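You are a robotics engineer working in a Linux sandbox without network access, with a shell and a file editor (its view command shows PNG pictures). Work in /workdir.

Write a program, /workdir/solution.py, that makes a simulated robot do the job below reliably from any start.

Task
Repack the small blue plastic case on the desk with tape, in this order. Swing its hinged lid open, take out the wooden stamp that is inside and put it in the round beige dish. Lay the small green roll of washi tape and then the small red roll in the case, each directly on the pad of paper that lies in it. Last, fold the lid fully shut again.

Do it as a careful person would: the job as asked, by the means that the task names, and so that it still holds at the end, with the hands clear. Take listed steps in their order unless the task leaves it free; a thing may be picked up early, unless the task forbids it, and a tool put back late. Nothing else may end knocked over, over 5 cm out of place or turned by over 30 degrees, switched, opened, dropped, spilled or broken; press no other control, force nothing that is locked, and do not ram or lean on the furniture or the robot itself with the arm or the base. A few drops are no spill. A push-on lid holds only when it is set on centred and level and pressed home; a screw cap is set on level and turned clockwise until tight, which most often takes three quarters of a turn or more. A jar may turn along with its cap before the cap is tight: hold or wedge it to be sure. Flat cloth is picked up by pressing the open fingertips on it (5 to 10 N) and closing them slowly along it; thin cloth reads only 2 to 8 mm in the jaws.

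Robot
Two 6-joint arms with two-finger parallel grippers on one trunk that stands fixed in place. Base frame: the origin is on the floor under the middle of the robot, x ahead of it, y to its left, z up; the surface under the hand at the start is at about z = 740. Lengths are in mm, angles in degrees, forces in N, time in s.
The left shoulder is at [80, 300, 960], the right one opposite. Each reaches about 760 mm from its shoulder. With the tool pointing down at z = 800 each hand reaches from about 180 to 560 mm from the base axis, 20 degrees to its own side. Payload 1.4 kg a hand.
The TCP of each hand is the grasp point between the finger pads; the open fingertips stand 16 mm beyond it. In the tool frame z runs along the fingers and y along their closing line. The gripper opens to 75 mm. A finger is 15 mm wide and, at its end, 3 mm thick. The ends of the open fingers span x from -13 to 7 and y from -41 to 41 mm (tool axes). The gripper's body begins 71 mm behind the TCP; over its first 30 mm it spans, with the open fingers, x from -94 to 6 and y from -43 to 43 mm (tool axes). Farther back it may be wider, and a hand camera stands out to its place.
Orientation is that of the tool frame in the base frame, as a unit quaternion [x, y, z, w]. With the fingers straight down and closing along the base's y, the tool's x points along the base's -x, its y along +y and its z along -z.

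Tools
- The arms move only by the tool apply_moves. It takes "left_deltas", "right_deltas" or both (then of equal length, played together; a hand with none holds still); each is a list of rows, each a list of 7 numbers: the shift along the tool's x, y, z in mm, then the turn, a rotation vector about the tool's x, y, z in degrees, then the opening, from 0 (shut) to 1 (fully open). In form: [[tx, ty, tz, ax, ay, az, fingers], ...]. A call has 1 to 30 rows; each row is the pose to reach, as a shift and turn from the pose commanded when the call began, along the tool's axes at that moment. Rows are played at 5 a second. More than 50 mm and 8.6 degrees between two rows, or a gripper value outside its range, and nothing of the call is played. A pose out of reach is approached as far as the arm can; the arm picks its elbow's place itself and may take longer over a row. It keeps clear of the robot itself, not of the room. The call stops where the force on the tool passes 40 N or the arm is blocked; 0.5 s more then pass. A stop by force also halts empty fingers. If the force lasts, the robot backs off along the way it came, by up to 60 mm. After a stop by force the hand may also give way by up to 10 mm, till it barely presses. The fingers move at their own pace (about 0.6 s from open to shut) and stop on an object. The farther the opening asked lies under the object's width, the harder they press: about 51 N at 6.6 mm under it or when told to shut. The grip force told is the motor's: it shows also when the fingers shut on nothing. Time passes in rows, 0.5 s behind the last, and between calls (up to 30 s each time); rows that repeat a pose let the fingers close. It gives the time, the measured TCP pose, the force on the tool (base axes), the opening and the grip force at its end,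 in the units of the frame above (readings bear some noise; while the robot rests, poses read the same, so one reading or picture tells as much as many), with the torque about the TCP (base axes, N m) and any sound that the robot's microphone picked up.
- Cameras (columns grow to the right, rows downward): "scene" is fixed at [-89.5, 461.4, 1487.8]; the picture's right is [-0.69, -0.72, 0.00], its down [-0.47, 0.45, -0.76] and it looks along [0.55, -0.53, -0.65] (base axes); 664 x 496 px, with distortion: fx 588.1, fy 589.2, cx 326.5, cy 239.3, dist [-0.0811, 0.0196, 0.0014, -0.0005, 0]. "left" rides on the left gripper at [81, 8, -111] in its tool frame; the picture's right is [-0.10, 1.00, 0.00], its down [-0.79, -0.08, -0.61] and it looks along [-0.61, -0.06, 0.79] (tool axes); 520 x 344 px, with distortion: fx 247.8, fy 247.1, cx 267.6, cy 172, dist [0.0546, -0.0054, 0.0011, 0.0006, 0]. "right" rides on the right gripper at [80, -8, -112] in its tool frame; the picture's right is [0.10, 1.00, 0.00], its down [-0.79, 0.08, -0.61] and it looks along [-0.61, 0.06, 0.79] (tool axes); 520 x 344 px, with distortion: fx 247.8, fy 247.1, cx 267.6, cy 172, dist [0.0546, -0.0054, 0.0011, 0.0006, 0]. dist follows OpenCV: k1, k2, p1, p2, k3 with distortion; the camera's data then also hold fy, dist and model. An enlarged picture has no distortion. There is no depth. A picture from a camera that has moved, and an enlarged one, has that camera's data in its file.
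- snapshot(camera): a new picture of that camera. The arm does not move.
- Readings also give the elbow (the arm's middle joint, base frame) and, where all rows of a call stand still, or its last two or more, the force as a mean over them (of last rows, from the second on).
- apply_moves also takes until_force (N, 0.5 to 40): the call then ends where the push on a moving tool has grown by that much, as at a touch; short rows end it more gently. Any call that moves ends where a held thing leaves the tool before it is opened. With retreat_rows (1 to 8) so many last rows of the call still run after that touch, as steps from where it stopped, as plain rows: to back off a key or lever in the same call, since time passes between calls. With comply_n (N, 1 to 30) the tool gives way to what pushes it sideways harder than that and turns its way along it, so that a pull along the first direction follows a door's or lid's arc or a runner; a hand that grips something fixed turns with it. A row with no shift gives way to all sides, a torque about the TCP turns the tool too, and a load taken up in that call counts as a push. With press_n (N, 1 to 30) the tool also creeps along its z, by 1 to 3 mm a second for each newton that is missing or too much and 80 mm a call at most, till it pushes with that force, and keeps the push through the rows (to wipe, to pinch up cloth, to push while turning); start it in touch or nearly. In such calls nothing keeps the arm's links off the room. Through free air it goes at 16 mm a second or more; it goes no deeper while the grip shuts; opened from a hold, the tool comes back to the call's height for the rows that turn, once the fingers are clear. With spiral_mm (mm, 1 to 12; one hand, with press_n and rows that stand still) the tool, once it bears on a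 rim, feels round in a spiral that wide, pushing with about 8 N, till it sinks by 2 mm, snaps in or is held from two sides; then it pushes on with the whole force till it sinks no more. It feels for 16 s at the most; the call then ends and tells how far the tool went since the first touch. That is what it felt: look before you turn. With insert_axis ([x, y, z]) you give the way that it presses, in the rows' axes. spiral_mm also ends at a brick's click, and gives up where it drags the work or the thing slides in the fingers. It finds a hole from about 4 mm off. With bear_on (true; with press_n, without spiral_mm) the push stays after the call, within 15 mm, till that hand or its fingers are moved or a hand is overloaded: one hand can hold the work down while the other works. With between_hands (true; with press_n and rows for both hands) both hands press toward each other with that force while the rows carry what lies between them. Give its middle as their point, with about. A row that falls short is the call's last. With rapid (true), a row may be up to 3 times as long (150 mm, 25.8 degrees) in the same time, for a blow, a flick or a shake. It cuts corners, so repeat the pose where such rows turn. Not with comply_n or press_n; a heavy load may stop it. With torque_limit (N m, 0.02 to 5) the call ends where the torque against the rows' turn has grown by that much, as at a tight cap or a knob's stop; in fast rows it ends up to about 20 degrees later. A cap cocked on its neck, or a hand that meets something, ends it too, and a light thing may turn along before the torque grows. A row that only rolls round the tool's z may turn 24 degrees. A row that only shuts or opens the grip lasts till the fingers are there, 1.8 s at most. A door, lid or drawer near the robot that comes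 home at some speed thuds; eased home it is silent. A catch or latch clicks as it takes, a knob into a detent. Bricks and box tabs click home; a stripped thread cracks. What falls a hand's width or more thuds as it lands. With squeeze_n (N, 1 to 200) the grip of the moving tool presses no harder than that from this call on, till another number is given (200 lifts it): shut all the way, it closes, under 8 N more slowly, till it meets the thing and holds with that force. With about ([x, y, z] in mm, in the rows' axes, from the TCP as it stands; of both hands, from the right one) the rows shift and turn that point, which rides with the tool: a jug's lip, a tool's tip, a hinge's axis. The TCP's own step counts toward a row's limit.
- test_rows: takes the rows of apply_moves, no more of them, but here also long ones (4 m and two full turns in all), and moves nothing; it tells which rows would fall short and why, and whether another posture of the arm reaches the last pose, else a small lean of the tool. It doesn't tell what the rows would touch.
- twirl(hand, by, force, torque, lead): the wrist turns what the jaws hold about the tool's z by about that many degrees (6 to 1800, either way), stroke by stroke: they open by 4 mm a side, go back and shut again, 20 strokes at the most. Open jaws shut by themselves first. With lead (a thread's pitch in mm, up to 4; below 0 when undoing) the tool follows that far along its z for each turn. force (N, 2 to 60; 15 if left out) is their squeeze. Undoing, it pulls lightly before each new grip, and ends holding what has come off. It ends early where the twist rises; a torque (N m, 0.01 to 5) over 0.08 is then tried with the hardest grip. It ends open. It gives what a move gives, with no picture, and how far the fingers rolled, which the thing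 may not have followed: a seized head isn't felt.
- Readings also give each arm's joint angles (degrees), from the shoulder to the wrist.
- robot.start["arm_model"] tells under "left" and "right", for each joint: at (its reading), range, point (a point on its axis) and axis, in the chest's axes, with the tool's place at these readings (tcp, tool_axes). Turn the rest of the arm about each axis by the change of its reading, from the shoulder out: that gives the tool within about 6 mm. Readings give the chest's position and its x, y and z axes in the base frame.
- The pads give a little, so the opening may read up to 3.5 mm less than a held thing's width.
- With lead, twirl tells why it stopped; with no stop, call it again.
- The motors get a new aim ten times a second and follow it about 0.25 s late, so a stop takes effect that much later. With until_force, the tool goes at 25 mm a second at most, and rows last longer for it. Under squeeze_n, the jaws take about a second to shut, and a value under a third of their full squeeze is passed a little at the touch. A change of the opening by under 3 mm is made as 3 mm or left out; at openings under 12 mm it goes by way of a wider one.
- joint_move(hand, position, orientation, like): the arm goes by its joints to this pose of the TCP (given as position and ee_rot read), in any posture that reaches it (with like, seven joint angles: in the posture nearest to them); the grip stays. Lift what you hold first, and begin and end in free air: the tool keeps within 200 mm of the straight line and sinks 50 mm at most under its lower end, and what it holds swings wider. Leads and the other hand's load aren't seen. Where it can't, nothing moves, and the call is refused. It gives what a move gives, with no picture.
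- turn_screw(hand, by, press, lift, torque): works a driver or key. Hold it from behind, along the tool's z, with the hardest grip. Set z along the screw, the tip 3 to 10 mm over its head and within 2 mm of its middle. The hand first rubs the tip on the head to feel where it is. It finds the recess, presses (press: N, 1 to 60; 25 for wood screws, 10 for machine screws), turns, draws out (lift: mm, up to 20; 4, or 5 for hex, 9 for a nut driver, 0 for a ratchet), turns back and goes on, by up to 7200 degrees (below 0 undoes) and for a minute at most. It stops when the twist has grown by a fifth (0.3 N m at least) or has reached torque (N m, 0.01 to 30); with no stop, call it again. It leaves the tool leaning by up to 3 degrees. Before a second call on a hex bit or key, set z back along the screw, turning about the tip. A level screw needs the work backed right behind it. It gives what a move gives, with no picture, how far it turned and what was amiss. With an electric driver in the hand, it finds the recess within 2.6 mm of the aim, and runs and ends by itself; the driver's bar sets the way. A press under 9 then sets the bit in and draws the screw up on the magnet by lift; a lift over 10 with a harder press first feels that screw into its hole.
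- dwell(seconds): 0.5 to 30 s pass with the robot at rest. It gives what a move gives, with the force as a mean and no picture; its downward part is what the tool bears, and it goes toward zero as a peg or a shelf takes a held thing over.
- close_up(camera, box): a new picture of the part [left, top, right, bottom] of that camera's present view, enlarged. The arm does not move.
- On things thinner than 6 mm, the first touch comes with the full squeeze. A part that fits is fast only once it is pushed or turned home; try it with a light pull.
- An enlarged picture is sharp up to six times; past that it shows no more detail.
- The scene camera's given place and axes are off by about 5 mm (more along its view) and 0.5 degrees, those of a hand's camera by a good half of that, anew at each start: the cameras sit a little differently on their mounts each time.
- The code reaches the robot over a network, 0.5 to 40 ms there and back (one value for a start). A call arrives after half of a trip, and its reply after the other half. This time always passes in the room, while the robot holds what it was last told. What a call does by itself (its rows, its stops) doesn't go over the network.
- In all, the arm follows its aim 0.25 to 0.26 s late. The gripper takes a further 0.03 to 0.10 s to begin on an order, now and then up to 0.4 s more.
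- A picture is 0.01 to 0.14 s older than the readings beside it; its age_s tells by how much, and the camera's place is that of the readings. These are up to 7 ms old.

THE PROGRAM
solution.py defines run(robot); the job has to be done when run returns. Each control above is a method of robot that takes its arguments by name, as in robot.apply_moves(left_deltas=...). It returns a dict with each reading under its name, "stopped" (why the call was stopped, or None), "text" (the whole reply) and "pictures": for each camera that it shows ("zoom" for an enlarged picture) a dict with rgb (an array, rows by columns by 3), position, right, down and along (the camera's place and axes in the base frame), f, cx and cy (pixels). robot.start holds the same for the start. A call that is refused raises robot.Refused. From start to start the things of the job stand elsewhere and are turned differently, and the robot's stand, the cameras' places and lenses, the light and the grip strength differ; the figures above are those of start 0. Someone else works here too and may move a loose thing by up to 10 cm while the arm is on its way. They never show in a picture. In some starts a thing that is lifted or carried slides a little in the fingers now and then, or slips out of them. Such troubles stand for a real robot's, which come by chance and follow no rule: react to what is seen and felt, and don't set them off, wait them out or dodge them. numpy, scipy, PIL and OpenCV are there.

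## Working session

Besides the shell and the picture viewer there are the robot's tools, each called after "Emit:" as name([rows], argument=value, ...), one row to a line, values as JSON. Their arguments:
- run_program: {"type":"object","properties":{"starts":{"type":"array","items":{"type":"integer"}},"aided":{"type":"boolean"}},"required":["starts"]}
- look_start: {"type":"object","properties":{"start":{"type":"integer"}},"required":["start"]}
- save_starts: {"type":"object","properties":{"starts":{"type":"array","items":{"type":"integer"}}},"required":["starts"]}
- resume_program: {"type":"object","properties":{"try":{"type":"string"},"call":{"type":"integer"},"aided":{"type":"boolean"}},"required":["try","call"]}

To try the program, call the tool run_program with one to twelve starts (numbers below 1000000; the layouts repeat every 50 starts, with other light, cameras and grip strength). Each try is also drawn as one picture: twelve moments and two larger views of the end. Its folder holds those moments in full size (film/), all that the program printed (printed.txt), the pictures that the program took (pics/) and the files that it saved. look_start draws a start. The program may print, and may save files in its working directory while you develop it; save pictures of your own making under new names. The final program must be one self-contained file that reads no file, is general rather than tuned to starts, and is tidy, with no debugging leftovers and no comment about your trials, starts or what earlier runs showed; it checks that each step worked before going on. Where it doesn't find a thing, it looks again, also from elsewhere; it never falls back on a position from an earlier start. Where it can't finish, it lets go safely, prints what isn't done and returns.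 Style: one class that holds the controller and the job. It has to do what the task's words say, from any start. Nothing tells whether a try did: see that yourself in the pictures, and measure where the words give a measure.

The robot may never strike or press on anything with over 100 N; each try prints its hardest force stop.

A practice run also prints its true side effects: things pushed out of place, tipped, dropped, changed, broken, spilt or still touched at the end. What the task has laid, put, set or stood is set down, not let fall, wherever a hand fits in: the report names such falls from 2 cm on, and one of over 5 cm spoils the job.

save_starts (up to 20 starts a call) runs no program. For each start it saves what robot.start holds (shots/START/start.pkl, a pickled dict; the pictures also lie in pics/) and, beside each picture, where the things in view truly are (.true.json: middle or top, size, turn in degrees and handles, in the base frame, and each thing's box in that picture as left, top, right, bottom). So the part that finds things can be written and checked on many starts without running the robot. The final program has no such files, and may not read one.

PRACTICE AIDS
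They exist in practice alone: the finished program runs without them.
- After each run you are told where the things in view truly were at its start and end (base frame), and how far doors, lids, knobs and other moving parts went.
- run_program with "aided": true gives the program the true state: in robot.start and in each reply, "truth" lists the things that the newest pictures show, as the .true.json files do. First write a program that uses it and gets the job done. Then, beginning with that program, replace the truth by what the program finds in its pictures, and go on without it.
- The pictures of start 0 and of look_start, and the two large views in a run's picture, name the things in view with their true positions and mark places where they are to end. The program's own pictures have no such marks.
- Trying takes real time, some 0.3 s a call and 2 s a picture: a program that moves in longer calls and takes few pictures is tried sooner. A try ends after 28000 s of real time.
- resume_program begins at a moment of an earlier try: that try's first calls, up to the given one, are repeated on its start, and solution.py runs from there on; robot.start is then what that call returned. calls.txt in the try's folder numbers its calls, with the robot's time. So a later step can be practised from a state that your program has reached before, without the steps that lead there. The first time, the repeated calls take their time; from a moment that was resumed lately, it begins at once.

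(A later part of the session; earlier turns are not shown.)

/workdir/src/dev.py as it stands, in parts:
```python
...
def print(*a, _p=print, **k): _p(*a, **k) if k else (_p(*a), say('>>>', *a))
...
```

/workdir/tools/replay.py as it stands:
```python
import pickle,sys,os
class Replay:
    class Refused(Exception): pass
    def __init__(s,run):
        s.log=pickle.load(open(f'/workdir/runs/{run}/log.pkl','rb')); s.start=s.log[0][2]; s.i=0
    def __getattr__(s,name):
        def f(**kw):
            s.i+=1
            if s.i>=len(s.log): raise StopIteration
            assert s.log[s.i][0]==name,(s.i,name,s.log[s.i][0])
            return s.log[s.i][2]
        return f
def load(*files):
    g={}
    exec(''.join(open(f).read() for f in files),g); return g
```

```bash
cd /workdir; cat src/job.py
```

```text
    # -------------------------------------------------------------- the room

    def room(self, hand, aim):
        """How far a hand at this aim keeps from the case, the robot's stand and the clutter round the work."""
        points = (hand_outline(aim.width, self.posture(hand, aim)[0][5]) - aim.point) @ aim.axes.T + aim.at
        case = self.belief("case")
        body = (points - case[:3]) @ turn(z=case[3])
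        lid = (body - HINGE) @ turn(y=case[5]) + HINGE
        work = points - self.anchor[:3]

        def gap(spots, low, high):
            beyond = np.maximum(np.subtract(low, spots), spots - high)
            return (np.linalg.norm(np.maximum(beyond, 0), axis=1) + np.minimum(beyond.max(1), 0)).min()
        gaps = [gap(lid, (-78, -80, 56), (70, 80, 60)), points[:, 0].min() - STAND]
        gaps += [gap(work, low, high) for low, high in CLUTTER]
        for axis, half in ((0, 70), (1, 80)):
            for sign in (1, -1):
                low, high = np.array([-70.0, -80, 0]), np.array([70.0, 80, 56])
                low[axis], high[axis] = sign * (half - 1) - 1, sign * (half - 1) + 1
                gaps.append(gap(body, low, high))
        return min(gaps)

    def bearing(self, hand, spot):
        shoulder = self.chest[0] + self.chest[1] @ self.robot.start["arm_model"][hand]["point"][0]
        return np.degrees(np.arctan2(spot[1] - shoulder[1], spot[0] - shoulder[0]))

    def approach(self, hand, spot, pitch, width, headings, short=0):
        """The aim at a spot, or short of it, among these headings that is in easy reach and leaves most room."""
        def aim(heading):
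            return Aim(spot - turn(z=heading) @ [short, 0, 0], facing(heading, pitch), width, TCP)

        def worth(heading):
            return (min(self.room(hand, aim(heading)), 22) + 2 * min(self.posture(hand, aim(heading))[1], 8)
                    - 0.03 * abs(heading - self.bearing(hand, spot)))
        best = aim(max(headings, key=worth))
        if self.room(hand, best) < -3 or self.posture(hand, best)[1] < 1:
            raise RuntimeError("there is no room to reach in")
        return best

    def park(self, hand):
        at = self.anchor[:3] + [-70, 265 * SIDE[hand], 170]
        self.travel(hand, Aim(np.maximum(at, [360, -999, 0]), facing(0, 12)))

    # -------------------------------------------------------------- the case

    @staticmethod
    def clamp(*stages):
        """Paths on which the inner pads of both hands' lower fingers act as one wide gripper.

        A stage: the middle between the pads, heading, pitch, gap to the case, squeeze and lift (N a hand).
        """
        paths = {hand: [] for hand in HANDS}
        for middle, yaw, pitch, gap, squeeze, lift in stages:
            for hand, side in SIDE.items():
                spin = turn(z=yaw)
                axes = spin @ turn(y=-pitch) @ turn(x=-45 * side) @ facing(0, 5)
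                paths[hand].append(Aim(middle + spin @ [0, side * (80 + gap), 0], axes, 75,
                                       np.array([0, 37.5 * side, 16]), spin @ [0, -side * squeeze, lift]))
        return paths

    def measure_case(self):
        """Look at the case with both hands from where they are, and with every camera if neither sees it."""
        seen = [self.see(hand, "case") for hand in HANDS]
        if not any(seen) and not self.spy("case"):
            raise RuntimeError("the case is not to be seen")
        return all(seen)

    def take_case(self, grip, pitch):
        """Bring both hands beside the case, measure it and clamp it at this point of its own frame."""
        for _ in range(4):
            middle, yaw = self.on_case(grip), self.belief("case")[3]
            above = turn(z=yaw) @ [0, 0, 20] if self.belief("case")[4] > 45 else turn(z=yaw) @ [-30, 0, 55]
            self.go(**self.clamp((middle + above, yaw, 0, 45, 0, 0)), rest=2)
            if self.measure_case() and np.linalg.norm(self.on_case(grip) - middle) < 20:
                break
        middle, yaw = self.on_case(grip), self.belief("case")[3]
        self.go(**self.clamp((middle + [0, 0, 15], yaw, pitch, 14, 0, 0), (middle, yaw, pitch, 9, 0, 0)), step=15)
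        self.settle(*HANDS, within=2.5)
        self.go(**self.clamp((middle, yaw, pitch, 0, 0, 0)), step=4, rest=0)
        self.go(**self.clamp((middle, yaw, pitch, 0, SQUEEZE, 0)), step=10)
        return middle, yaw

    def leave_case(self, middle, yaw, pitch, away):
        for _ in range(3):
            if self.move(**self.clamp((middle + [0, 0, 3], yaw, pitch, 0, 0, 0), (middle + [0, 0, 12], yaw, pitch, 15, 0, 0),
                                      (middle + away, yaw, 0, 45, 0, 0)), step=12, rest=2):
                break

    def carry_case(self, stages):
        return self.move(**self.clamp(*[(at, yaw, pitch, 0, SQUEEZE, lift) for at, yaw, pitch, lift in stages]), step=7)

    def stand_case(self):
        """Stand the case on its back, where a press from above holds it against the pull on the catch."""
        middle, yaw = self.take_case([-44, 0, 24], 8)
        if self.home is None:
            self.home = self.belief("case")
        spot = np.array([max(self.anchor[0] - 70, 350), middle[1], DESK + 115])
        self.carry_case([(middle + turn(z=yaw) @ [-6, 0, 46], yaw, 5, 0.7), (middle + turn(z=yaw) @ [-16, 0, 81], yaw, 0, 0.7),
                         (spot + [-15, 0, 20], 0, -8, 1.3), (spot + [-15, 0, 3], 0, -10, 0), (spot, 0, -10, -1)])
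        self.leave_case(spot, 0, -10, [0, 0, 20])
        self.adopt("case", [spot[0] - 94, spot[1], DESK, 0, 90, 0])
        self.measure_case()

    def pry(self, foot, push):
        """Press one fingertip on the standing case's top and spread the other against the lid's tab."""
        hand = self.lid_hand()
        side, width = SIDE[hand], 47 - foot
        self.park(HANDS[hand == "left"])

        def aim(height, spread=0, force=(0, 0, 0), place=foot):
            spin = turn(z=self.belief("case")[3])
            axes = spin @ turn(y=-np.degrees(3.6 / (width + 3))) @ facing(-90 * side, 0)
            return Aim(self.on_case([-70 - height, 0, place]), axes, width + spread,
                       np.array([0, -side * ((width + spread) / 2 + 3), 16]), spin @ force)
        beside = Aim(self.on_case([-125, 110 * side, 30]), facing(-90 * side, 30))
        self.go(**{hand: [beside, aim(45, 40, place=5)]}, rest=2)
        self.see(hand, "case")
        self.go(**{hand: aim(16)}, step=15, rest=2)
        self.see(hand, "case")
        self.go(**{hand: aim(11)}, step=15)
        self.settle(hand, within=1.3)
        self.go(**{hand: aim(0)}, step=4, rest=0)
        jacobian = self.chain(hand, self.joints[hand])[2][:3]
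        give = 1000 * jacobian @ (jacobian / STIFFNESS).T
        force = np.array([push, 0, -min(33, PRESS_REACH / np.linalg.norm(give @ [push / 25, 0, -1]))])
        if self.move(**{hand: [aim(0, 0, force * [0, 0, 0.5]), aim(0, 0, force)]}, step=12, rest=2):
            for spread in (3, 6, 9, 12):
                if not self.move(**{hand: aim(0, spread, force)}):
                    break
        spread = self.width[hand] - width
        self.move(**{hand: [aim(0, spread), aim(15, spread), aim(45, 40, place=5)]}, step=15, rest=2)
        self.doubt("case", [3, 3, 0, 2])
        self.see(hand, "case")
        self.go(**{hand: beside._replace(at=self.on_case([-125, 140 * side, 30]))})

    def lay_case(self):
        """Carry the standing case back, land its rear edge and lower it about that edge."""
        middle, yaw = self.take_case([-44, 0, 36], -10)
        bench = self.home.copy()
        bench[0] = min(bench[0] - 5, max(bench[0] - 30, 480))
        stages = [(middle + [0, 0, 18], yaw, -10, 1.3)]
        for x, z, pitch, lift in ((28, 130, 25, 1.3), (12, 120, 25, 0.5), (-12, 116, 22, 0), (-38, 108, 16, 0),
                                  (-60, 95, 8, 0), (-72, 78, 0, 0.3), (-64, 55, 0, 0.6), (-41, 38, 0, 0)):
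            stages.append((self.on_case([x, 0, z], bench), bench[3], pitch, lift))
        self.carry_case(stages)
        self.leave_case(stages[-1][0], bench[3], 0, turn(z=bench[3]) @ [-30, 0, 45])
        self.adopt("case", [*bench[:4], 0, self.belief("case")[5]])
        self.measure_case()

    def release_catch(self):
        pries = iter(((29, 2), (22, 4), (22, 5.5), (26, 5), (20, 6)))
        for _ in range(12):
            standing, ajar = self.belief("case")[4:] > (45, AJAR / 2)
            if standing and not ajar:
                effort = next(pries, None)
                if effort is None:
                    break
                self.pry(*effort)
            elif standing:
                self.lay_case()
            elif ajar:
                return
            else:
                self.stand_case()
        raise RuntimeError("the lid's catch does not let go")

    # --------------------------------------------------------------- the lid

    def lid_hand(self):
        return "right" if self.belief("case")[1] < 0 else "left"

    def cage(self, hand, angle, width=30):
        """The aim with the lid's tab loosely between the open jaws."""
        pose = np.r_[self.belief("case")[:5], angle]
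        slope, lean, depth = (np.interp(angle, (20, 75, WIDE), values)
                              for values in ((48, 55, 67), (5, 35, 40), (-76, -72, -69)))
        axes = turn(z=pose[3]) @ turn(y=slope - 90) @ facing(-90 * SIDE[hand], lean)
        return Aim(self.on_case([depth, 0, 57.5], pose, True), axes, width, TCP)

    def swing(self, hand, start, end):
        angles = np.linspace(start, end, int(abs(end - start) / 8) + 2)[1:]
        self.go(**{hand: [self.cage(hand, angle) for angle in angles]}, step=11)

    def lookout(self, hand):
        """Look down on the case from in front of where its lid rises. Whether the lid is off the case's mouth."""
        side = SIDE[hand]
        for _ in range(3):
            case = self.belief("case")
            self.travel(hand, Aim(self.on_case([-55, 25 * side, 135]), facing(case[3] - 25 * side, 14)))
            if self.see(hand, "case") and np.linalg.norm((self.belief("case") - case)[:2]) < 25:
                return self.colours(self.picture)[1]["case"][self.patch(hand, self.on_case(MOUTH))].mean() < 0.8
            self.spy("case")
        raise RuntimeError("the case is not to be seen")

    def raise_lid(self):
        hand = self.lid_hand()
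        side = SIDE[hand]
        self.park(HANDS[hand == "left"])
        axes, lower = self.cage(hand, 0).axes, np.array([0, -25 * side, 16])
        self.go(**{hand: [Aim(self.on_case([-100, 40 * side, 115]), axes, 60),
                          Aim(self.on_case([-84, 0, 68]), axes, 60)]}, rest=2)
        self.see(hand, "case")
        axes = self.cage(hand, 0).axes
        self.go(**{hand: Aim(self.on_case([-83, 0, 43]), axes, 50, lower)}, step=15)
        self.settle(hand, within=2.5)
        self.go(**{hand: [Aim(self.on_case([-70, 0, height]), axes, 50, lower) for height in (43, 70)]}, step=4, rest=0)
        self.go(**{hand: self.cage(hand, 22)}, step=8, rest=0)
        self.swing(hand, 22, WIDE)
        self.swing(hand, WIDE, UPRIGHT - 1)
        wide = self.cage(hand, UPRIGHT + 1, 56)
        self.go(**{hand: [wide, self.above(wide, 45, 0)]}, step=8)
        self.go(**{hand: Aim(self.on_case([-30, 15 * side, 225]), facing(-40 * side, 20), 75)})
        self.adopt("case", [*self.belief("case")[:5], UPRIGHT])
        if not self.lookout(hand):
            self.adopt("case", [*self.belief("case")[:5], AJAR])
            raise RuntimeError("the lid did not stay up")

    def open_lid(self):
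        self.release_catch()
        self.raise_lid()
        self.park(self.lid_hand())

    def lower_lid(self, hand):
        angle = self.belief("case")[5]
        wide = self.cage(hand, angle, 56)
        self.go(**{hand: [Aim(self.on_case([-30, 15 * SIDE[hand], 225]), facing(-40 * SIDE[hand], 20), 56),
                          self.above(wide, 45, 0)]})
        self.go(**{hand: wide}, step=8)
        self.go(**{hand: self.cage(hand, angle)})
        self.swing(hand, angle, 14)
        low = self.cage(hand, 6, 38)
        self.go(**{hand: [low, self.above(low, 35, 0)]}, step=6)
        self.adopt("case", [*self.belief("case")[:5], AJAR])

    def press_lid(self, hand):
        def aim(height, force=0.0):
            return Aim(self.on_case([-56, 0, height]), facing(self.belief("case")[3] - 25 * SIDE[hand], 10), 20,
                       force=np.array([0, 0, -force]))
        self.go(**{hand: aim(95)}, rest=2)
        self.see(hand, "case")
        self.go(**{hand: aim(62)}, step=6, rest=0)
        for force in (6, 11, 16, 21, 25):
            if not self.move(**{hand: aim(60, force)}, step=12, rest=2) or "click" in self.now["text"]:
                break
        self.move(**{hand: [aim(62), aim(90)]}, step=15)

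    def shut_lid(self):
        hand = self.lid_hand()
        self.park(HANDS[hand == "left"])
        self.doubt("case", [2, 2, 0, 1, 0, 3 * self.lid_is_up()])
        if self.lookout(hand):
            self.lower_lid(hand)
            if self.lookout(hand):
                self.adopt("case", [*self.belief("case")[:5], UPRIGHT])
                raise RuntimeError("the lid did not come down")
        elif self.lid_is_up():
            self.adopt("case", [*self.belief("case")[:5], AJAR])
        self.press_lid(hand)
        self.go(**self.clamp((self.on_case([-74, 0, 85]), self.belief("case")[3], 0, 45, 0, 0)), rest=2)
        if not self.measure_case() or self.belief("case")[5] > AJAR / 2:
            raise RuntimeError("the lid's catch has not taken")

    # ------------------------------------------------------ stamp and rolls

    @staticmethod
    def above(aim, back, up):
        return aim._replace(at=aim.at - back * aim.axes[:, 2] + [0, 0, up])

    def holds(self, hand):
        return self.width[hand] == 0 and self.now[hand + "_width"] > 10

    def in_case(self, name):
        return name in self.known and name != "dish" and self.ground(name, self.belief(name)) > DESK

    def travel(self, hand, aim):
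        """Go to an aim at a safe height and by a lane in front of the lid, with open jaws unless they hold a thing."""
        at, axes = self.where(hand, TCP)
        end, width = aim.at - aim.axes @ aim.point, 0 if self.holds(hand) else 75
        level, lane = max(DESK + 100, end[2]), self.belief("case")[0] - 40
        path = [Aim([*at[:2], max(at[2], DESK + 100)], axes, None, TCP)]
        if abs(at[1] - end[1]) > 60 or np.linalg.norm(turn_between(axes, aim.axes)) > 30:
            path += [Aim([min(at[0], lane), at[1], max(at[2], level)], axes, width, TCP),
                     Aim([min(end[0], lane), end[1], level], aim.axes, width, TCP)]
        path += [Aim([*end[:2], level], aim.axes, width, TCP), Aim(end, aim.axes, width, TCP)]
        self.go(**{hand: path}, step=25, rest=2)

    def watch(self, hand, spot, height=95):
        """Turn a hand's camera on a spot of the desk."""
        heading = np.clip(self.bearing(hand, spot), -40, 40)
        at = [*spot[:2], DESK + height] - turn(z=heading) @ [20, 0, 0]
        self.travel(hand, Aim([np.clip(at[0], 330, self.anchor[0] + 55), *at[1:]], facing(heading, 20), point=TCP))

    def sight(self, hand, name):
        """Measure a thing from close by; where it isn't as believed, search the desk for it."""
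        vantages = [self.anchor[:3] + [x, y * SIDE[hand], 0] for x, y in ((-30, 250), (40, 170), (30, 350), (-60, 140))]
        if name not in self.known:
            self.spy(name)
        for _ in range(10):
            if name in self.known:
                believed = self.belief(name)
                self.lookout(hand) if self.in_case(name) else self.watch(hand, believed)
                if not self.see(hand, name):
                    self.known.remove(name)
                elif np.linalg.norm((self.belief(name) - believed)[:2]) < 40:
                    return
            elif vantages:
                self.watch(hand, vantages.pop(0), 170)
                if not self.see(hand, name) and not self.spy(name) and name == "stamp":
                    self.lookout(hand)
                    self.see(hand, name)
        raise RuntimeError(f"the {name} is not to be seen")

    def grasp(self, hand, name):
        """The aim at which the open jaws stand round a thing."""
        pose = self.belief(name)
        if name == "stamp":
            yaws = [yaw for yaw in pose[3] + np.arange(-720, 721, 180) if -115 < yaw < 115]
            return self.approach(hand, pose[:3] + [0, 0, 21], 42, 56, yaws, 9)
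        return self.approach(hand, pose[:3] + [0, 0, 18], 32, 64 if self.in_case(name) else 70, np.arange(-30, 101, 10))

    def pick(self, hand, name):
        """Grip a thing, looking at it again on the way down, and note how it lies in the hand."""
        if name == "stamp" or not self.in_case(name):
            self.sight(hand, name)
        self.travel(hand, self.above(self.grasp(hand, name), 25, 45 if self.in_case(name) else 15))
        for back, up in ((12, 18), (0, 12)):
            believed = self.belief(name)
            if name == "stamp" or not self.in_case(name):
                if not self.see(hand, name) or np.linalg.norm((self.belief(name) - believed)[:2]) > 15:
                    raise RuntimeError(f"the {name} is no longer where it was")
            aim = self.grasp(hand, name)
            self.go(**{hand: self.above(aim, back, up)}, step=12, rest=2)
        self.settle(hand, within=2.5)
        self.go(**{hand: aim}, step=5)
        self.grip(hand, 0, 3, squeeze_n=18)
        at, axes = self.where(hand, TCP)
        self.held = axes.T @ (self.belief(name)[:3] - at) * [1, 0, 1]
        self.handled.add(name)
        if abs(self.now[hand + "_width"] - GIRTH[name]) > 6:
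            self.grip(hand, aim.width, 3)
            raise RuntimeError(f"the jaws missed the {name}")

    def berth(self, hand, name):
        """The aim at which the held thing rests in its place."""
        if name == "stamp":
            spot, pitch, width, headings = self.belief("dish")[:3] + [0, 0, 5], 42, 48, np.arange(-60, 61, 10)
        else:
            spot, pitch, width, headings = self.on_case(BERTHS[name]), 32, 56, self.belief("case")[3] + np.array([80, 90])
        aim = self.approach(hand, spot + [0, 0, 19], pitch, width, headings)
        return aim._replace(at=spot - aim.axes @ self.held)

    def put(self, hand, aim):
        """Set the held thing down at an aim and draw the hand away."""
        self.go(**{hand: self.above(aim, 0, 20)._replace(width=None)}, step=12)
        self.settle(hand, within=2.5, tries=2)
        self.go(**{hand: aim._replace(width=None, force=np.array([0, 0, -1.0]))}, step=4, rest=2)
        if self.where(hand, TCP)[0][2] - aim.at[2] > 9:
            raise RuntimeError("something is in the way of setting down")
        self.grip(hand, aim.width, 3)
        self.go(**{hand: self.above(aim, 5, 25)}, step=8, rest=0)
        self.go(**{hand: self.above(aim, 20, 65)}, step=20)

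    def is_stowed(self, hand, name):
        if name == "stamp":
            self.sight(hand, "dish")
            hue, dish = self.colours(self.picture)[0]["hue"], self.belief("dish")[:3]
            inner, whole = (self.patch(hand, dish + corners) for corners in (prism(36, 36, 36, (35,)), SHAPES["dish"]))
            return (np.abs(hue[inner] - np.median(hue[whole & ~inner]) - 17) < 9).mean() > 0.12
        self.lookout(hand)
        return True

    def stow(self, hand, name):
        """Take the stamp to the dish or a roll to the pad."""
        if not self.holds(hand):
            if name in self.handled and self.is_stowed(hand, name):
                return
            self.pick(hand, name)
        if name == "stamp":
            self.sight(hand, "dish")
        else:
            self.lookout(hand)
        self.travel(hand, self.above(self.berth(hand, name), 15, 55))
        self.see(hand, "dish" if name == "stamp" else "case")
        self.put(hand, self.berth(hand, name))
        if not self.is_stowed(hand, name):
            raise RuntimeError(f"the {name} does not lie in its place")
        self.park(hand)

    # --------------------------------------------------------------- the job

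    def survey(self):
        """Find the case; each hand's looks at it from two sides also tell how far that arm is off its readings."""
        if not self.spy("case"):
            raise RuntimeError("the case is not to be seen")
        self.anchor = self.belief("case")
        for hand, side in SIDE.items():
            yaw = self.belief("case")[3]
            for at, axes in (([-105, 55 * side, 120], facing(yaw - 15 * side, 25)),
                             ([-70, 125 * side, 110], turn(z=yaw) @ turn(x=-45 * side) @ facing(0, 5))):
                self.go(**{hand: Aim(self.on_case(at), axes, 75)}, rest=2)
                self.see(hand, "case")
        self.anchor = self.belief("case")

    def back_off(self):
        """Raise the hands that are low, with their jaws as they are."""
        for hand in HANDS:
            at, axes = self.where(hand, TCP)
            if at[2] < DESK + 95:
                self.move(**{hand: Aim([*at[:2], DESK + 100], axes, None, TCP)}, step=12)

    def run(self):
        steps = [("find the case", self.survey), ("open the lid", self.open_lid),
                 ("put the stamp in the dish", lambda: self.stow("left", "stamp")),
                 ("lay the green roll in the case", lambda: self.stow("right", "green")),
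                 ("lay the red roll in the case", lambda: self.stow("right", "red")), ("shut the lid", self.shut_lid)]
        setbacks = 0
        while steps and setbacks < 6:
            try:
                steps[0][1]()
                steps, setbacks = steps[1:], 0
            except RuntimeError as trouble:
                print(f"Trying to {steps[0][0]}: {trouble}")
                setbacks += 1
                self.back_off()
        for hand in HANDS:
            self.park(hand)
        if steps:
            print("Not done:", "; ".join(words for words, _ in steps))
```

```bash
cd /workdir; cat src/dev.py; cat tools/sh.sh; cat tools/rp.py; ls tools; ls runs | tail -5
```

```text
import copy as _cp, pickle as _pk, os as _os, traceback as _tb
np.set_printoptions(precision=1, suppress=True, linewidth=220)
class Spy:
    def __init__(s, robot): s.r = robot; s.start = robot.start; s.Refused = getattr(robot, 'Refused', Exception); s.log = [('start', {}, robot.start)]; s.n = 0; s.truth = robot.start.get('truth', [])
    def __getattr__(s, name):
        f = getattr(s.r, name)
        def g(**kw):
            s.n += 1; rep = f(**kw); s.log.append((name, kw, rep))
            return rep
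        return g
PEEK = False
def FITS(s): return ' '.join(s.merits)
def say(*a): print(*a, file=open('out.txt', 'a'))
TRUE = dict(case='project case', dish='sorting dish', green='washi tape', red='washi tape', stamp='rubber stamp')
class Dev(Repacker):
    def __init__(s, robot): s.pairs = []; s.events = []; s.depth = 0; super().__init__(Spy(robot))
    def true(s, name):
        for _, _, rep in s.robot.log[::-1]:
            L = [t for t in rep.get('truth', []) if t['name'].endswith(name)]
            if L: return L
        return []
    def truth(s, name):
        b = s.belief(name)
        if name == 'case':
            t = s.true('case lid')
            if not t: return ''
            t = t[0]; return f"dpiv {s.on_case(HINGE) - t['pivot']} dtab {s.on_case([-76, 0, 58], lid=True) - t['handles'][0]} lid {t['now']}"
        T = sorted(s.true(TRUE[name]), key=lambda t: np.linalg.norm(b[:2] - t['centre'][:2]))
        return f"d {b[:3] - [*T[0]['centre'][:2], T[0]['foot_top_z'][0]]} yaw {T[0]['yaw']} tilt {T[0]['tilt']}" if T else ''
    def play(s, rows, **o):
        ok = super().play(rows, **o); r = s.now
        extra = [l for l in r['text'].split('\n') if not l.split(':')[0].startswith(('left', 'right', 'chest', 't')) or l.startswith('the ')]
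        for h in rows[0]:
            g = '' if s.goal[h] is None else s.where(h, np.zeros(3))[0] - s.chain(h, s.goal[h])[0]
            defl = np.linalg.norm(s.chain(h, s.sent[h])[0] - s.chain(h, s.joints[h])[0])
            say(f"  #{s.robot.n} {r['t']} {h[0]} tcp", s.where(h, TCP)[0], 'err', g, f'defl {defl:.0f} F', r[h + '_force'], 'w', r[h + '_width'], r[h + '_grip_force'], *([] if ok else ['STOP']), *['!!' + e for e in extra])
        return ok
    def snap(s, name): s.picture = super().snap(name); return s.picture
    def track(s, *a): r = super().track(*a); s.merits.append(f'{r[0]:.0f}/{r[1]:.0f}'); return r
    def search(s, *a): s.found = super().search(*a); return s.found
    def see(s, cam, name):
        s.merits = []; ok = super().see(cam, name); p = s.picture; sc = 1.5
        im = cv2.resize(p['rgb'][:, :, ::-1], None, fx=sc, fy=sc, interpolation=cv2.INTER_CUBIC); c = s.camera(cam, p, s.state)
        for so in s.solids(name, s.state):
            for a in s.silhouette(c, so, [])[1]: cv2.circle(im, tuple(((a + .5) * sc).astype(int)), 1, (255, 0, 255), -1)
        for q in s.match(cam, p, s.colours(p)[0], name, s.state, 2):
            for a in q[2]: cv2.circle(im, tuple(((a + .5) * sc).astype(int)), 1, (0, 255, 255), -1)
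        cv2.imwrite(f'v{s.robot.n:03d}_{cam}_{name}.jpg', im)
        say(f'#{s.robot.n} see {cam[0]} {name}', 'ok' if ok else 'FAIL', f'{s.found[1]:.2f}>{s.agreement(name, s.view(cam, p), s.state):.2f} [{FITS(s)}]', s.belief(name), s.truth(name))
        return ok
    def spy(s, name):
        ok = super().spy(name); say(f'#{s.robot.n} spy {name}', 'ok' if ok else 'FAIL', f'{s.found[1]:.2f}', s.belief(name), s.truth(name)); return ok
    def peek(s, tag):
        s.robot.snapshot(camera='scene'); s.robot.snapshot(camera='left') if not s.true_now('case lid') else None
        t = s.true('case lid')[0]; p = np.array(t['pivot']); v = np.array(t['handles'][0]) - p
        say(f"  PEEK {tag} piv {p} tilt+lid {np.degrees(np.arctan2(v[2], -v[0])):.0f} lid {t['now']}")
    def true_now(s, name): return [t for t in s.robot.log[-1][2].get('truth', []) if t['name'].endswith(name)]
    def carry_case(s, stages):
        if not PEEK: return super().carry_case(stages)
        for st in stages: super().carry_case([st]); s.peek(np.array(st[0]))
    def save(s): _pk.dump(s.robot.log, open('log.pkl', 'wb')); _pk.dump(s.events, open('events.pkl', 'wb'))
def print(*a, _p=print, **k): _p(*a, **k) if k else (_p(*a), say('>>>', *a))
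def _traced(name):
    def f(s, *a, **k):
        say('==', name, *[x for x in a if isinstance(x, (str, int, float))]); return getattr(Repacker, name)(s, *a, **k)
    return f
for _n in 'stand_case pry lay_case raise_lid lower_lid press_lid pick put stow let_go sight shut_lid back_off'.split():
    if hasattr(Repacker, _n): setattr(Dev, _n, _traced(_n))
def _logged(name):
    inner = getattr(Dev, name)
    def f(s, *a, **k):
        if not s.depth: s.events.append((name, a, k, s.robot.n, _cp.deepcopy((s.joints, s.sent, s.width))))
        s.depth += 1
        try: return inner(s, *a, **k)
        finally: s.depth -= 1
    return f
for _n in 'see spy adopt doubt'.split(): setattr(Dev, _n, _logged(_n))
def run(robot):
    d = Dev(robot)
    try: d.run()
    except Exception: say(_tb.format_exc()[-700:])
    finally: d.save()
#!/bin/bash
# short view of a run's out.txt
for r in "$@"; do for d in /workdir/runs/$r*; do echo "### $(basename $d)"; grep -v "^  #" $d/out.txt | sed -E 's/ \[[-0-9inf\/ ]*\/[-0-9inf\/ ]*\]//; s/ +/ /g; s/\[ /[/g; s/\. / /g; s/\.\]/]/g' | cut -c1-170; grep "!!\|STOP" $d/out.txt | sed -E 's/ +/ /g'| cut -c1-250; done; done
# rp.py run [dir] : replay a run's vision events through the present code; overlays in /tmp/rp/run
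import sys,os,shutil,glob; sys.path.insert(0,'/workdir/tools')
from replay import *
def replay(run,g,hook=None,upto=10**9):
    run=os.path.basename(glob.glob(f'/workdir/runs/{run}*')[0]); out='/tmp/rp/'+run
    shutil.rmtree(out,ignore_errors=True); os.makedirs(out); os.chdir(out)
    r=Replay(run); d=g['Dev'](r)
    for name,a,k,n,(j,s,w) in pickle.load(open(f'/workdir/runs/{run}/events.pkl','rb')):
        if n>=upto: break
        r.i=d.robot.n=n; d.robot.log=r.log[:n+1]; d.joints,d.sent,d.width=j,s,w
        d.now=[x[2] for x in r.log[:n+1] if x[0]!='snapshot' and 'left_width' in x[2]][-1]
        if hook is None or not hook(d,name,a,n): getattr(d,name)(*a,**k)
    return d
def code(): return load('/workdir/src/core.py','/workdir/src/job.py','/workdir/src/dev.py')
if __name__=='__main__':
    g=code()
    for run in sys.argv[1:]:
        replay(run,g); print(run); print(open('out.txt').read())
base.py
bundle1.py
cfg.py
exp.py
exp2.py
fing.py
fingfit.py
fit1.py
geo.py
kin.py
lag.py
layouts.pkl
mk.sh
mont.py
plan.py
replay.py
rp.py
sh.sh
sheet.py
show.sh
stiff.py
summ.py
035_start1
036_start1
036_start7
037_start7
038_start7
```

```bash
cd /workdir; sed -n 300,445p src/core.py
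```

```text
    @staticmethod
    def find_edges(image, pixels, normals, reach, contrast):
        """Along each normal, the place where the image falls most steeply."""
        steps = np.arange(-reach - 2, reach + 2.1, 0.5)
        line = pixels[:, None] + normals[:, None] * steps[None, :, None]
        values = map_coordinates(image, [line[..., 1], line[..., 0]], order=1, mode="nearest")
        fall, steps = values[:, :-4] - values[:, 4:], steps[2:-2]
        best = np.argmax(fall * np.exp(-0.5 * (steps / reach) ** 2), 1).clip(1, len(steps) - 2)
        a, b, c = (fall[np.arange(len(best)), best + i] for i in (-1, 0, 1))
        found = pixels + normals * (steps[best] + 0.25 * np.clip((a - c) / (a - 2 * b + c - 1e-9), -2, 2))[:, None]
        inside = (found > 3).all(1) & (found < np.array(image.shape[::-1]) - 4).all(1)
        return found, (b > contrast) & inside

    def find_mount(self, hand):
        """Place the hand's camera in the tool frame by the outline of the open fingertips."""
        picture = self.robot.start["pictures"][hand]
        tcp, spin, _ = self.chain(hand, self.joints[hand])
        origin, axes = self.nominal(picture)
        origin, axes = spin.T @ (origin - tcp), spin.T @ axes
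        dark = -gaussian_filter(picture["rgb"].max(2) / 255, 0.7)
        points, along, sense = [], [], []
        for side in (1, -1):
            rim = np.array([[6.3, 5.2, 0], [5.9, 2.7, 16], [5.9, 0, 16], [-5.3, 0, 16], [-22.3, 0, -4]])
            rim[:, 1] = side * (rim[:, 1] + self.now[hand + "_width"] / 2)
            for i, count in enumerate((8, 2, 5, 10)):
                for part in np.linspace(0.15, 0.85, count) if count > 2 else (0.35, 0.65):
                    points.append(rim[i] + (rim[i + 1] - rim[i]) * part)
                    along.append(rim[i + 1] - rim[i])
                    sense.append(-side)
        points, along, shift = np.array(points), np.array(along), np.zeros(3)
        for reach in (16, 12, 8, 4, 2):
            def shown(offset, spots=points):
                return self.project((picture, origin + offset, axes), spots)
            tangent = shown(shift, points + 0.01 * along) - shown(shift)
            normals = tangent[:, ::-1] * [1, -1] * (np.array(sense) / np.linalg.norm(tangent, axis=1))[:, None]
            found, good = self.find_edges(dark, shown(shift), normals, reach, 0.08)
            shift, _ = self.regress(lambda s: ((shown(s) - found) * normals).sum(1)[good], shift, np.zeros(3),
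                                    np.eye(3) * (reach / 16) ** 2, reach / 4, 1.0, 6)
        self.mount[hand] = origin + shift, axes
        self.rough_mount[hand] = origin

    @staticmethod
    def regress(residual, value, prior, information, scale, sigma, rounds):
        """Robust Gauss-Newton fit against a Gaussian prior; also gives the information gained."""
        miss = residual(value)
        slopes = np.array([(residual(value + 0.01 * unit) - miss) / 0.01 for unit in np.eye(len(value))]).T
        begin = value
        for _ in range(rounds):
            weights = 1 / (1 + ((miss + slopes @ (value - begin)) / scale) ** 2) / sigma ** 2
            gained = slopes.T @ (slopes * weights[:, None])
            pull = information @ (prior - begin) - slopes.T @ (weights * miss)
            value = begin + np.linalg.solve(information + gained, pull)
        return value, gained

    def assume(self, name, value, spread):
        """Set what is believed of a thing, unrelated to all that was seen before."""
        slot = self.slots[name]
        self.state[slot] = value
        self.cover[slot, :] = self.cover[:, slot] = 0
        self.cover[slot, slot] = np.square(spread) + 1e-4
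        self.known.add(name)

    def doubt(self, name, spread):
        slot = self.slots[name][:len(spread)]
        self.cover[slot, slot] += np.square(spread)

    def belief(self, name):
        return self.state[self.slots[name]].copy()

    def on_case(self, points, pose=None, lid=False):
        """Base coordinates of points of the case's body or lid. Pose: x, y, z, yaw, tilt, lid angle."""
        pose = self.belief("case") if pose is None else pose
        points = np.array(points, float)
        if lid:
            points = (points - HINGE) @ turn(y=pose[5]).T + HINGE
        return ((points - HEEL) @ turn(y=pose[4]).T + HEEL) @ turn(z=pose[3]).T + pose[:3]

    def solids(self, name, state):
        """The convex parts of a thing, in base coordinates."""
        pose = state[self.slots[name]]
        if name == "case":
            return [self.on_case(LID, pose, True), self.on_case(BODY, pose), self.on_case(TAB, pose, True),
                    self.on_case(LABEL, pose)]
        return [SHAPES[name] @ turn(z=pose[3]).T + pose[:3]]

    @staticmethod
    def colours(picture):
        """Maps in which each thing's edges stand out and masks of its colour, taking the desk for white."""
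        image = gaussian_filter(picture["rgb"].astype(np.float32), (0.7, 0.7, 0))
        top, low = image.max(2), image.min(2)
        pale = (top > 0.7 * np.percentile(top, 90)) & (top - low < 0.25 * top) & (top < 252)
        image /= np.median(image[pale] if pale.sum() > 200 else image.reshape(-1, 3), 0) + 1e-3
        r, g, b = np.moveaxis(image, 2, 0)
        hue, rich, value = np.moveaxis(cv2.cvtColor(image, cv2.COLOR_RGB2HSV), 2, 0)
        maps = {"light": (r + g + b) / 3, "case": b - r, "red": r - g, "green": g - (r + b) / 2, "dish": r - b,
                "stamp": r - b}
        masks = {name: (np.abs((hue - middle + 180) % 360 - 180) < span) & (rich > least) & (rich <= most)
                 & (value > 0.22) for name, (middle, span, least, most) in HUES.items()}
        masks["bare"] = (rich < 0.14) & (value > 0.62)
        maps["hue"] = hue
        maps["hand"] = ((rich < 0.3) & (value < 0.52)).astype(np.float32)
        return maps, masks

    def silhouette(self, camera, solid, covers):
        """Points on the outline of a convex solid, as mixes of its corners, with their pixels and normals."""
        lens, origin, axes = camera

        def flat(points):
            local = (points - origin) @ axes
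            return (lens["f"] * local[:, :2] / np.maximum(local[:, 2:], 5)).astype(np.float32)
        if ((solid - origin) @ axes[:, 2]).min() < 10:
            return np.zeros((0, len(solid))), np.zeros((0, 2)), np.zeros((0, 2))
        corners, unit = flat(solid), np.eye(len(solid))
        ring = cv2.convexHull(corners, returnPoints=False).ravel()
        mix, along, owed = [], [], 0.0
        for i, j in zip(ring, np.roll(ring, -1)):
            length = min(600.0, np.linalg.norm(corners[i] - corners[j]))
            owed += length / 4
            count = int(owed)
            owed -= count
            for part in (np.arange(count) + 0.5) / max(count, 1):
                if length < 20 or min(part, 1 - part) * length > 3:
                    mix.append(unit[i] * (1 - part) + unit[j] * part)
                    along.append(solid[j] - solid[i])
        mix, along = np.reshape(mix, (-1, len(solid))), np.reshape(along, (-1, 3))
        pixels = self.project(camera, mix @ solid)
        tangent = self.project(camera, mix @ solid + 0.01 * along) - pixels
        normals = tangent[:, ::-1] * [1, -1] / (np.linalg.norm(tangent, axis=1)[:, None] + 1e-12)
        free = (pixels > 0).all(1) & (pixels < lens["rgb"].shape[1::-1]).all(1)
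        spots = flat(mix @ solid)
        for cover, margin in covers:
            hull = cv2.convexHull(flat(cover))
            for i in np.flatnonzero(free):
                free[i] = cv2.pointPolygonTest(hull, spots[i].tolist(), True) < margin
        return mix[free], pixels[free], normals[free]

    @staticmethod
    def glare(camera, body):
        """The faces of the case's body that are seen at so flat an angle that they may mirror the desk."""
        for face in FACES:
            normal, ray = body[face].mean(0) - body.mean(0), camera[1] - body[face].mean(0)
            if 0 < normal @ ray < 0.36 * np.linalg.norm(normal) * np.linalg.norm(ray):
                yield face

    def match(self, name, picture, maps, thing, state, reach):
```

```bash
cd /workdir; tools/sh.sh 038; cat tools/replay.py; cat tools/plan.py; python -c "
import pickle
for l in pickle.load(open('tools/layouts.pkl','rb')): print(l)"
```

```text
### 038_start7
#3 spy case ok 0.66 [460.7 -31.4 740 0 0 0 ] dpiv [0.7 -1.4 0 ] dtab [0.7 -1.4 0 ] lid -0.0
#5 see l case ok 0.85>0.84 [460.4 -33.6 740 1 -0 0 ] dpiv [0.4 -2.3 -0 ] dtab [0.4 -4.9 -0 ] lid -0.0
#7 see l case ok 0.94>0.93 [459.9 -32.6 740 0.7 -0 0 ] dpiv [-0.1 -1.7 -0 ] dtab [-0 -3.6 -0 ] lid -0.0
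#9 see r case ok 0.81>0.83 [462.5 -28.8 740 0.9 -0 -0 ] dpiv [2.5 2.3 -0 ] dtab [2.5 -0 -0 ] lid -0.0
#11 see r case ok 0.95>0.93 [461.4 -28.9 740 0.3 -0 -0 ] dpiv [1.4 1.5 -0 ] dtab [1.4 0.7 -0 ] lid -0.0
== stand_case
#13 see l case ok 0.92>0.82 [460.8 -28.9 740 0.5 0 -0 ] dpiv [0.8 1.7 -0 ] dtab [0.8 0.4 -0 ] lid -0.0
#14 see r case ok 0.92>0.83 [460.2 -28.4 740 0.3 0 -0 ] dpiv [0.2 2 0 ] dtab [0.2 1.3 0 ] lid -0.0
#20 see l case ok 0.75>0.75 [279.5 -25.6 740 0.3 90 -0 ] dpiv [2.5 3.2 -0 ] dtab [2.6 3.2 -0 ] lid -0.0
#21 see r case ok 0.71>0.69 [278.2 -25.6 740 -0.9 90 -0 ] dpiv [1.2 0.4 0 ] dtab [1.2 0.4 0 ] lid -0.0
== pry 29 2
#24 see r case ok 0.60>0.64 [279 -24.5 740 -0.8 90 -0 ] dpiv [2 1.7 0 ] dtab [2 1.7 0 ] lid -0.0
#26 see r case ok 0.63>0.63 [279.9 -23.9 740 -1.1 90 -0 ] dpiv [2.9 1.6 0 ] dtab [2.9 1.6 0 ] lid -0.0
#37 see r case ok 0.54>0.58 [278.3 -24.9 740 -1 90 2.6] dpiv [0.3 0.8 -0 ] dtab [1.1 0.7 -0.2] lid 2.6
== lay_case
#40 see l case ok 0.80>0.79 [278 -24.1 740 -0.6 90.1 2.6] dpiv [-0 2.6 -0.1] dtab [0.9 2.5 -0.3] lid 2.6
#41 see r case ok 0.72>0.72 [278.4 -23.4 740 -0.7 90.1 2.6] dpiv [0.3 3.2 -0 ] dtab [1.2 3.1 -0.2] lid 2.6
#48 see l case ok 0.92>0.90 [447.5 -27 740 2.1 -0 2.6] dpiv [1.5 4.6 0 ] dtab [1.8 4.3 -0.3] lid 2.6
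#49 see r case ok 0.90>0.90 [447 -27.5 740 2.1 -0 2.6] dpiv [0.9 4.1 -0 ] dtab [1.2 3.7 -0.3] lid 2.6
== raise_lid
#52 see r case ok 0.77>0.73 [447 -27.4 740 2.1 -0 2.6] dpiv [0.9 4.2 -0 ] dtab [1.2 3.8 -0.3] lid 2.6
#61 see r case ok 0.91>0.69 [450.2 -29.2 740 2.5 -0 91.9] dpiv [-0.9 3 -0 ] dtab [2.2 3.3 -0.1] lid 91.0
== stow left stamp
== pick left stamp
== sight left stamp
#65 spy stamp ok 0.74 [479.5 -28.4 756 6 ] d [-11.5 0.6 0 ] yaw -178.0 tilt 0
#67 see l case ok 0.95>0.96 [450.7 -28.1 740 2 0 92.1] dpiv [-0.4 3.4 0 ] dtab [3.2 3.6 -0.1] lid 91.0
#68 see l stamp ok 0.86>0.87 [493.7 -26.5 755.9 0.4] d [2.7 2.5 -0.1] yaw -178.0 tilt 0
#70 see l stamp ok 0.89>0.88 [494.2 -25.9 756 1 ] d [3.2 3.1 -0 ] yaw -178.0 tilt 0
#72 see l stamp ok 0.89>0.87 [494.7 -25.9 755.9 1.1] d [3.7 3.1 -0.1] yaw -178.0 tilt 0
== sight left dish
#78 spy dish ok 0.96 [352.5 304.8 740 0 ] d [-13.5 -4.2 0 ] yaw -75.0 tilt 0
#80 see l dish ok 0.78>0.79 [368.1 312.8 740 0 ] d [2.1 3.8 -0 ] yaw -75.0 tilt 0
#82 see l dish ok 0.81>0.81 [369 312.3 740 0 ] d [3 3.3 -0 ] yaw -75.0 tilt 0
== put left
== sight left dish
#90 see l dish ok 0.90>0.89 [368.9 312.4 740 -0 ] d [0.9 2.4 -0 ] yaw -76.0 tilt 0
== stow right green
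== pick right green
== sight right green
#94 spy green ok 0.65 [420.7 -322.5 740 0 ] d [0.7 -0.5 0 ] yaw -137.0 tilt 0
#96 see r green ok 0.76>0.82 [426.5 -323.1 740 0 ] d [6.5 -1.1 -0 ] yaw -137.0 tilt 0
#98 see r green ok 0.87>0.87 [427.4 -323.1 740 -0 ] d [7.4 -1.1 -0 ] yaw -137.0 tilt 0
#100 see r green ok 0.86>0.87 [426.9 -322.9 740 -0 ] d [6.9 -0.9 -0 ] yaw -137.0 tilt 0
#105 see r case ok 0.92>0.97 [450.8 -28.9 740.1 2.2 -0 92.1] dpiv [-0.3 2.9 0.1] dtab [3.1 3.1 -0.1] lid 91.0
#107 see r case FAIL 0.80>0.07 [450.8 -28.9 740.1 2.2 -0 92.1] dpiv [-0.3 2.9 0.1] dtab [3.1 3.1 -0.1] lid 91.0
== put right
#114 see r case ok 0.93>0.93 [450.9 -29.3 740.1 2.3 -0 92.4] dpiv [-0.2 2.6 0.1] dtab [-1 2.9 -0.1] lid 92.9
== stow right red
== pick right red
== sight right red
#118 spy red ok 0.70 [561.2 -320.8 740 0 ] d [-0.8 0.2 0 ] yaw 113.0 tilt 0
#120 see r red ok 0.87>0.88 [567.4 -321.1 740 -0 ] d [5.4 -0.1 -0 ] yaw 113.0 tilt 0
#123 see r red ok 0.85>0.85 [567.1 -320.6 740 0 ] d [5.1 0.4 -0 ] yaw 113.0 tilt 0
#125 see r red ok 0.85>0.85 [566.6 -320.4 740 0 ] d [4.6 0.6 -0 ] yaw 113.0 tilt 0
>>> Trying to lay the red roll in the case: the jaws missed the red
== back_off
== stow right red
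#135 see r case ok 0.89>0.66 [450.6 -29.7 740.1 2.3 0 92.6] dpiv [-0.5 2.1 0.1] dtab [-0.7 2.5 -0.1] lid 92.9
== shut_lid
#138 see r case ok 0.93>0.93 [451.6 -31.2 740.1 2.1 0 93.4] dpiv [0.6 0.5 0.1] dtab [2.4 0.8 -0.3] lid 92.9
== lower_lid right
#145 see r case ok 0.89>0.89 [452.5 -30.8 740 2.3 0 2.6] dpiv [1.5 1 0 ] dtab [1.8 0.2 -0.3] lid 2.6
== press_lid right
#147 see r case ok 0.84>0.79 [451.7 -29.6 740 2.4 0 2.6] dpiv [0.6 2.4 0 ] dtab [1 1.2 -0.3] lid 2.6
#152 see l case ok 0.90>0.82 [452.6 -31.4 740 2.3 0 0 ] dpiv [1.6 0.5 0 ] dtab [1.7 -0.4 0 ] lid -0.0
#153 see r case ok 0.89>0.82 [453 -30.7 740 2.2 0 -0 ] dpiv [2 1 0] dtab [2.1 0.4 0 ] lid -0.0
 #122 234.0 r tcp [ 575.7 -336.6 813.5] err [ 8.3 -2.3 19.3] defl 17 F [1.5, -1.3, 2.3] w 74.6 0.0 !!the right forearm leant on something, up to 5 N
 #124 235.6 r tcp [ 582.6 -339.9 810.8] err [ 15.5 -13. 24.6] defl 26 F [2.8, -3.0, 3.1] w 71.8 0.1 !!the right forearm leant on something, up to 7 N
 #126 237.4 r tcp [ 588.8 -340.8 809.5] err [ 22.2 -20.3 39.5] defl 43 F [2.6, -3.8, 5.8] w 71.8 0.1 !!the right forearm leant on something, up to 10 N
 #127 238.3 r tcp [ 589.4 -340. 810.3] err [ 22.8 -19.6 40.3] defl 64 F [-4.7, -4.1, 6.9] w 71.8 0.1 !!the right forearm leant on something, up to 14 N
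 #128 239.3 r tcp [ 590.5 -340.8 811.8] err [ 24. -20.4 41.8] defl 95 F [-8.3, -4.6, 11.8] w 71.8 0.1 !!the right forearm leant on something, up to 18 N
 #129 240.2 r tcp [ 590. -340.2 812.1] err [ 23.5 -19.8 42.1] defl 126 F [-3.5, -8.5, 16.8] w 71.8 0.0 !!the right forearm leant on something, up to 24 N
 #130 241.6 r tcp [ 594.6 -338.1 811.4] err [ 28.1 -17.7 53.4] defl 119 F [-5.0, -8.0, 16.0] w 71.8 0.1 !!the right forearm leant on something, up to 26 N
 #131 246.9 r tcp [ 596.4 -337.8 812.3] err [ 29.9 -17.3 54.3] defl 120 F [-7.8, -7.1, 16.1] w 0.0 0.1 !!the right forearm leant on something, up to 24 N
 #132 248.5 r tcp [ 596.3 -337.6 812.4] err [ 29.7 -17.2 54.4] defl 120 F [-8.1, -6.9, 15.8] w 70.5 0.1 !!the right forearm leant on something, up to 24 N
 #133 250.9 r tcp [ 587.8 -311.9 823.7] err [ -8.4 25.7 -16.3] defl 15 F [-2.1, 1.0, -3.2] w 70.5 0.0 !!the right forearm leant on something, up to 24 N
 #149 291.9 r tcp [392.7 -32.9 820.3] err [-0.6 0.4 4.5] defl 30 F [0.7, -1.0, 9.5] w 21.1 0.0 !!heard: click
import pickle,sys,os
class Replay:
    class Refused(Exception): pass
    def __init__(s,run):
        s.log=pickle.load(open(f'/workdir/runs/{run}/log.pkl','rb')); s.start=s.log[0][2]; s.i=0
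    def __getattr__(s,name):
        def f(**kw):
            s.i+=1
            if s.i>=len(s.log): raise StopIteration
            assert s.log[s.i][0]==name,(s.i,name,s.log[s.i][0])
            return s.log[s.i][2]
        return f
def load(*files):
    g={}
    exec(''.join(open(f).read() for f in files),g); return g
import sys; sys.path.insert(0,'/workdir/tools')
from cfg import *
from replay import load
g=load('/workdir/src/core.py'); turn=g['turn']; facing=g['facing']; SIDE=g['SIDE']; HINGE=g['HINGE']
def handfull(w): return hand(w)+[box((-140,-60),(-32,32),(-198,-134))]
def room(c):
    c=np.array([c[0],c[1],740.])
    return dict(shelf=box((157,380),(-392,24),(188,205))+c, items=box((169,380),(-392,24),(205,310))+c, leg=box((158,176),(5,23),(0,190))+c,
      clips=box((150,260),(82,181),(0,100))+c, cup=box((165,240),(95,175),(100,240))+c, basket=box((-10,160),(305,535),(0,150))+c,
      beam=box((-100,170),(-500,500),(700,905)), desk=box((-138,400),(-600,600),(-30,0))+c)
def lidat(c,th):
    L=box((-69.5,69.5),(-79.5,79.5),(56,59)); return (L-HINGE)@turn(y=th).T+HINGE+[c[0],c[1],740]
def check(h,tcp,R,w,c,extra={},skip=()):
    q,e=ik(h,tcp,R); lo,hi=np.array([M[h]['range'][j] for j in J]).T; m=np.minimum(q-lo,hi-q)
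    H=place(handfull(w),tcp,R); O=dict(room(c),**extra)
    D={k:dist(H,[v]) for k,v in O.items() if k not in skip}; k=min(D,key=lambda k:D[k][0])
    return f'e{e:.0f} m{m.min():.0f}(J{m.argmin()+1}) {k}:{D[k][0]:.0f}/{D[k][1]}'
CASES=((410,20),(460,-30),(460,70),(510,-30),(510,20),(510,70))
(0, [410, 20], [(-32, 209)], [(-53, -164), (112, -266)])
(1, [460, 20], [(-30, 224)], [(-70, -283), (75, -243)])
(2, [410, 20], [(31, 166)], [(-100, -293), (51, -136)])
(3, [460, 20], [(-61, 167)], [(-50, -253), (29, -187)])
(4, [510, -30], [(9, 163)], [(-37, -243), (59, -363)])
(5, [460, 70], [(-89, 170)], [(-35, -145), (-100, -255)])
(6, [510, -30], [(-43, 162)], [(44, -176), (-100, -239)])
(7, [460, -30], [(-94, 339)], [(-40, -292), (102, -291)])
(8, [460, -30], [(-31, 219)], [(-37, -224), (63, -381)])
(9, [460, 70], [(-63, 210)], [(50, -170), (-44, -177)])
(10, [460, 20], [(-35, 178)], [(14, -162), (49, -336)])
(11, [460, 20], [(-21, 181)], [(-40, -280), (104, -283)])
(12, [460, 70], [(50, 209)], [(-20, -242), (62, -366)])
(13, [460, 20], [(-15, 174)], [(-43, -204), (36, -379)])
(14, [460, 20], [(8, 193)], [(-114, -234), (56, -213)])
(15, [410, 20], [(8, 189)], [(-112, -248), (21, -210)])
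(16, [460, -30], [(16, 192)], [(-48, -214), (-15, -294)])
(17, [460, -30], [(-33, 167)], [(24, -139), (81, -370)])
(18, [460, 70], [(25, 204)], [(-27, -126), (95, -214)])
(19, [510, 20], [(-32, 180)], [(-40, -207), (108, -203)])
(20, [510, 20], [(-83, 180)], [(-61, -141), (111, -328)])
(21, [460, -30], [(-15, 222)], [(-50, -287), (75, -130)])
(22, [460, 20], [(-17, 180)], [(-85, -276), (36, -140)])
(23, [410, 20], [(-66, 181)], [(18, -169), (3, -252)])
(24, [510, 20], [(-88, 331)], [(-72, -152), (5, -254)])
(25, [460, 20], [(-36, 213)], [(-64, -195), (96, -250)])
(26, [460, -30], [(-92, 234)], [(31, -185), (68, -275)])
(27, [510, 70], [(-56, 217)], [(-64, -145), (-16, -239)])
(28, [460, 70], [(-84, 221)], [(46, -163), (71, -365)])
(29, [460, 20], [(15, 189)], [(-114, -249), (64, -240)])
```

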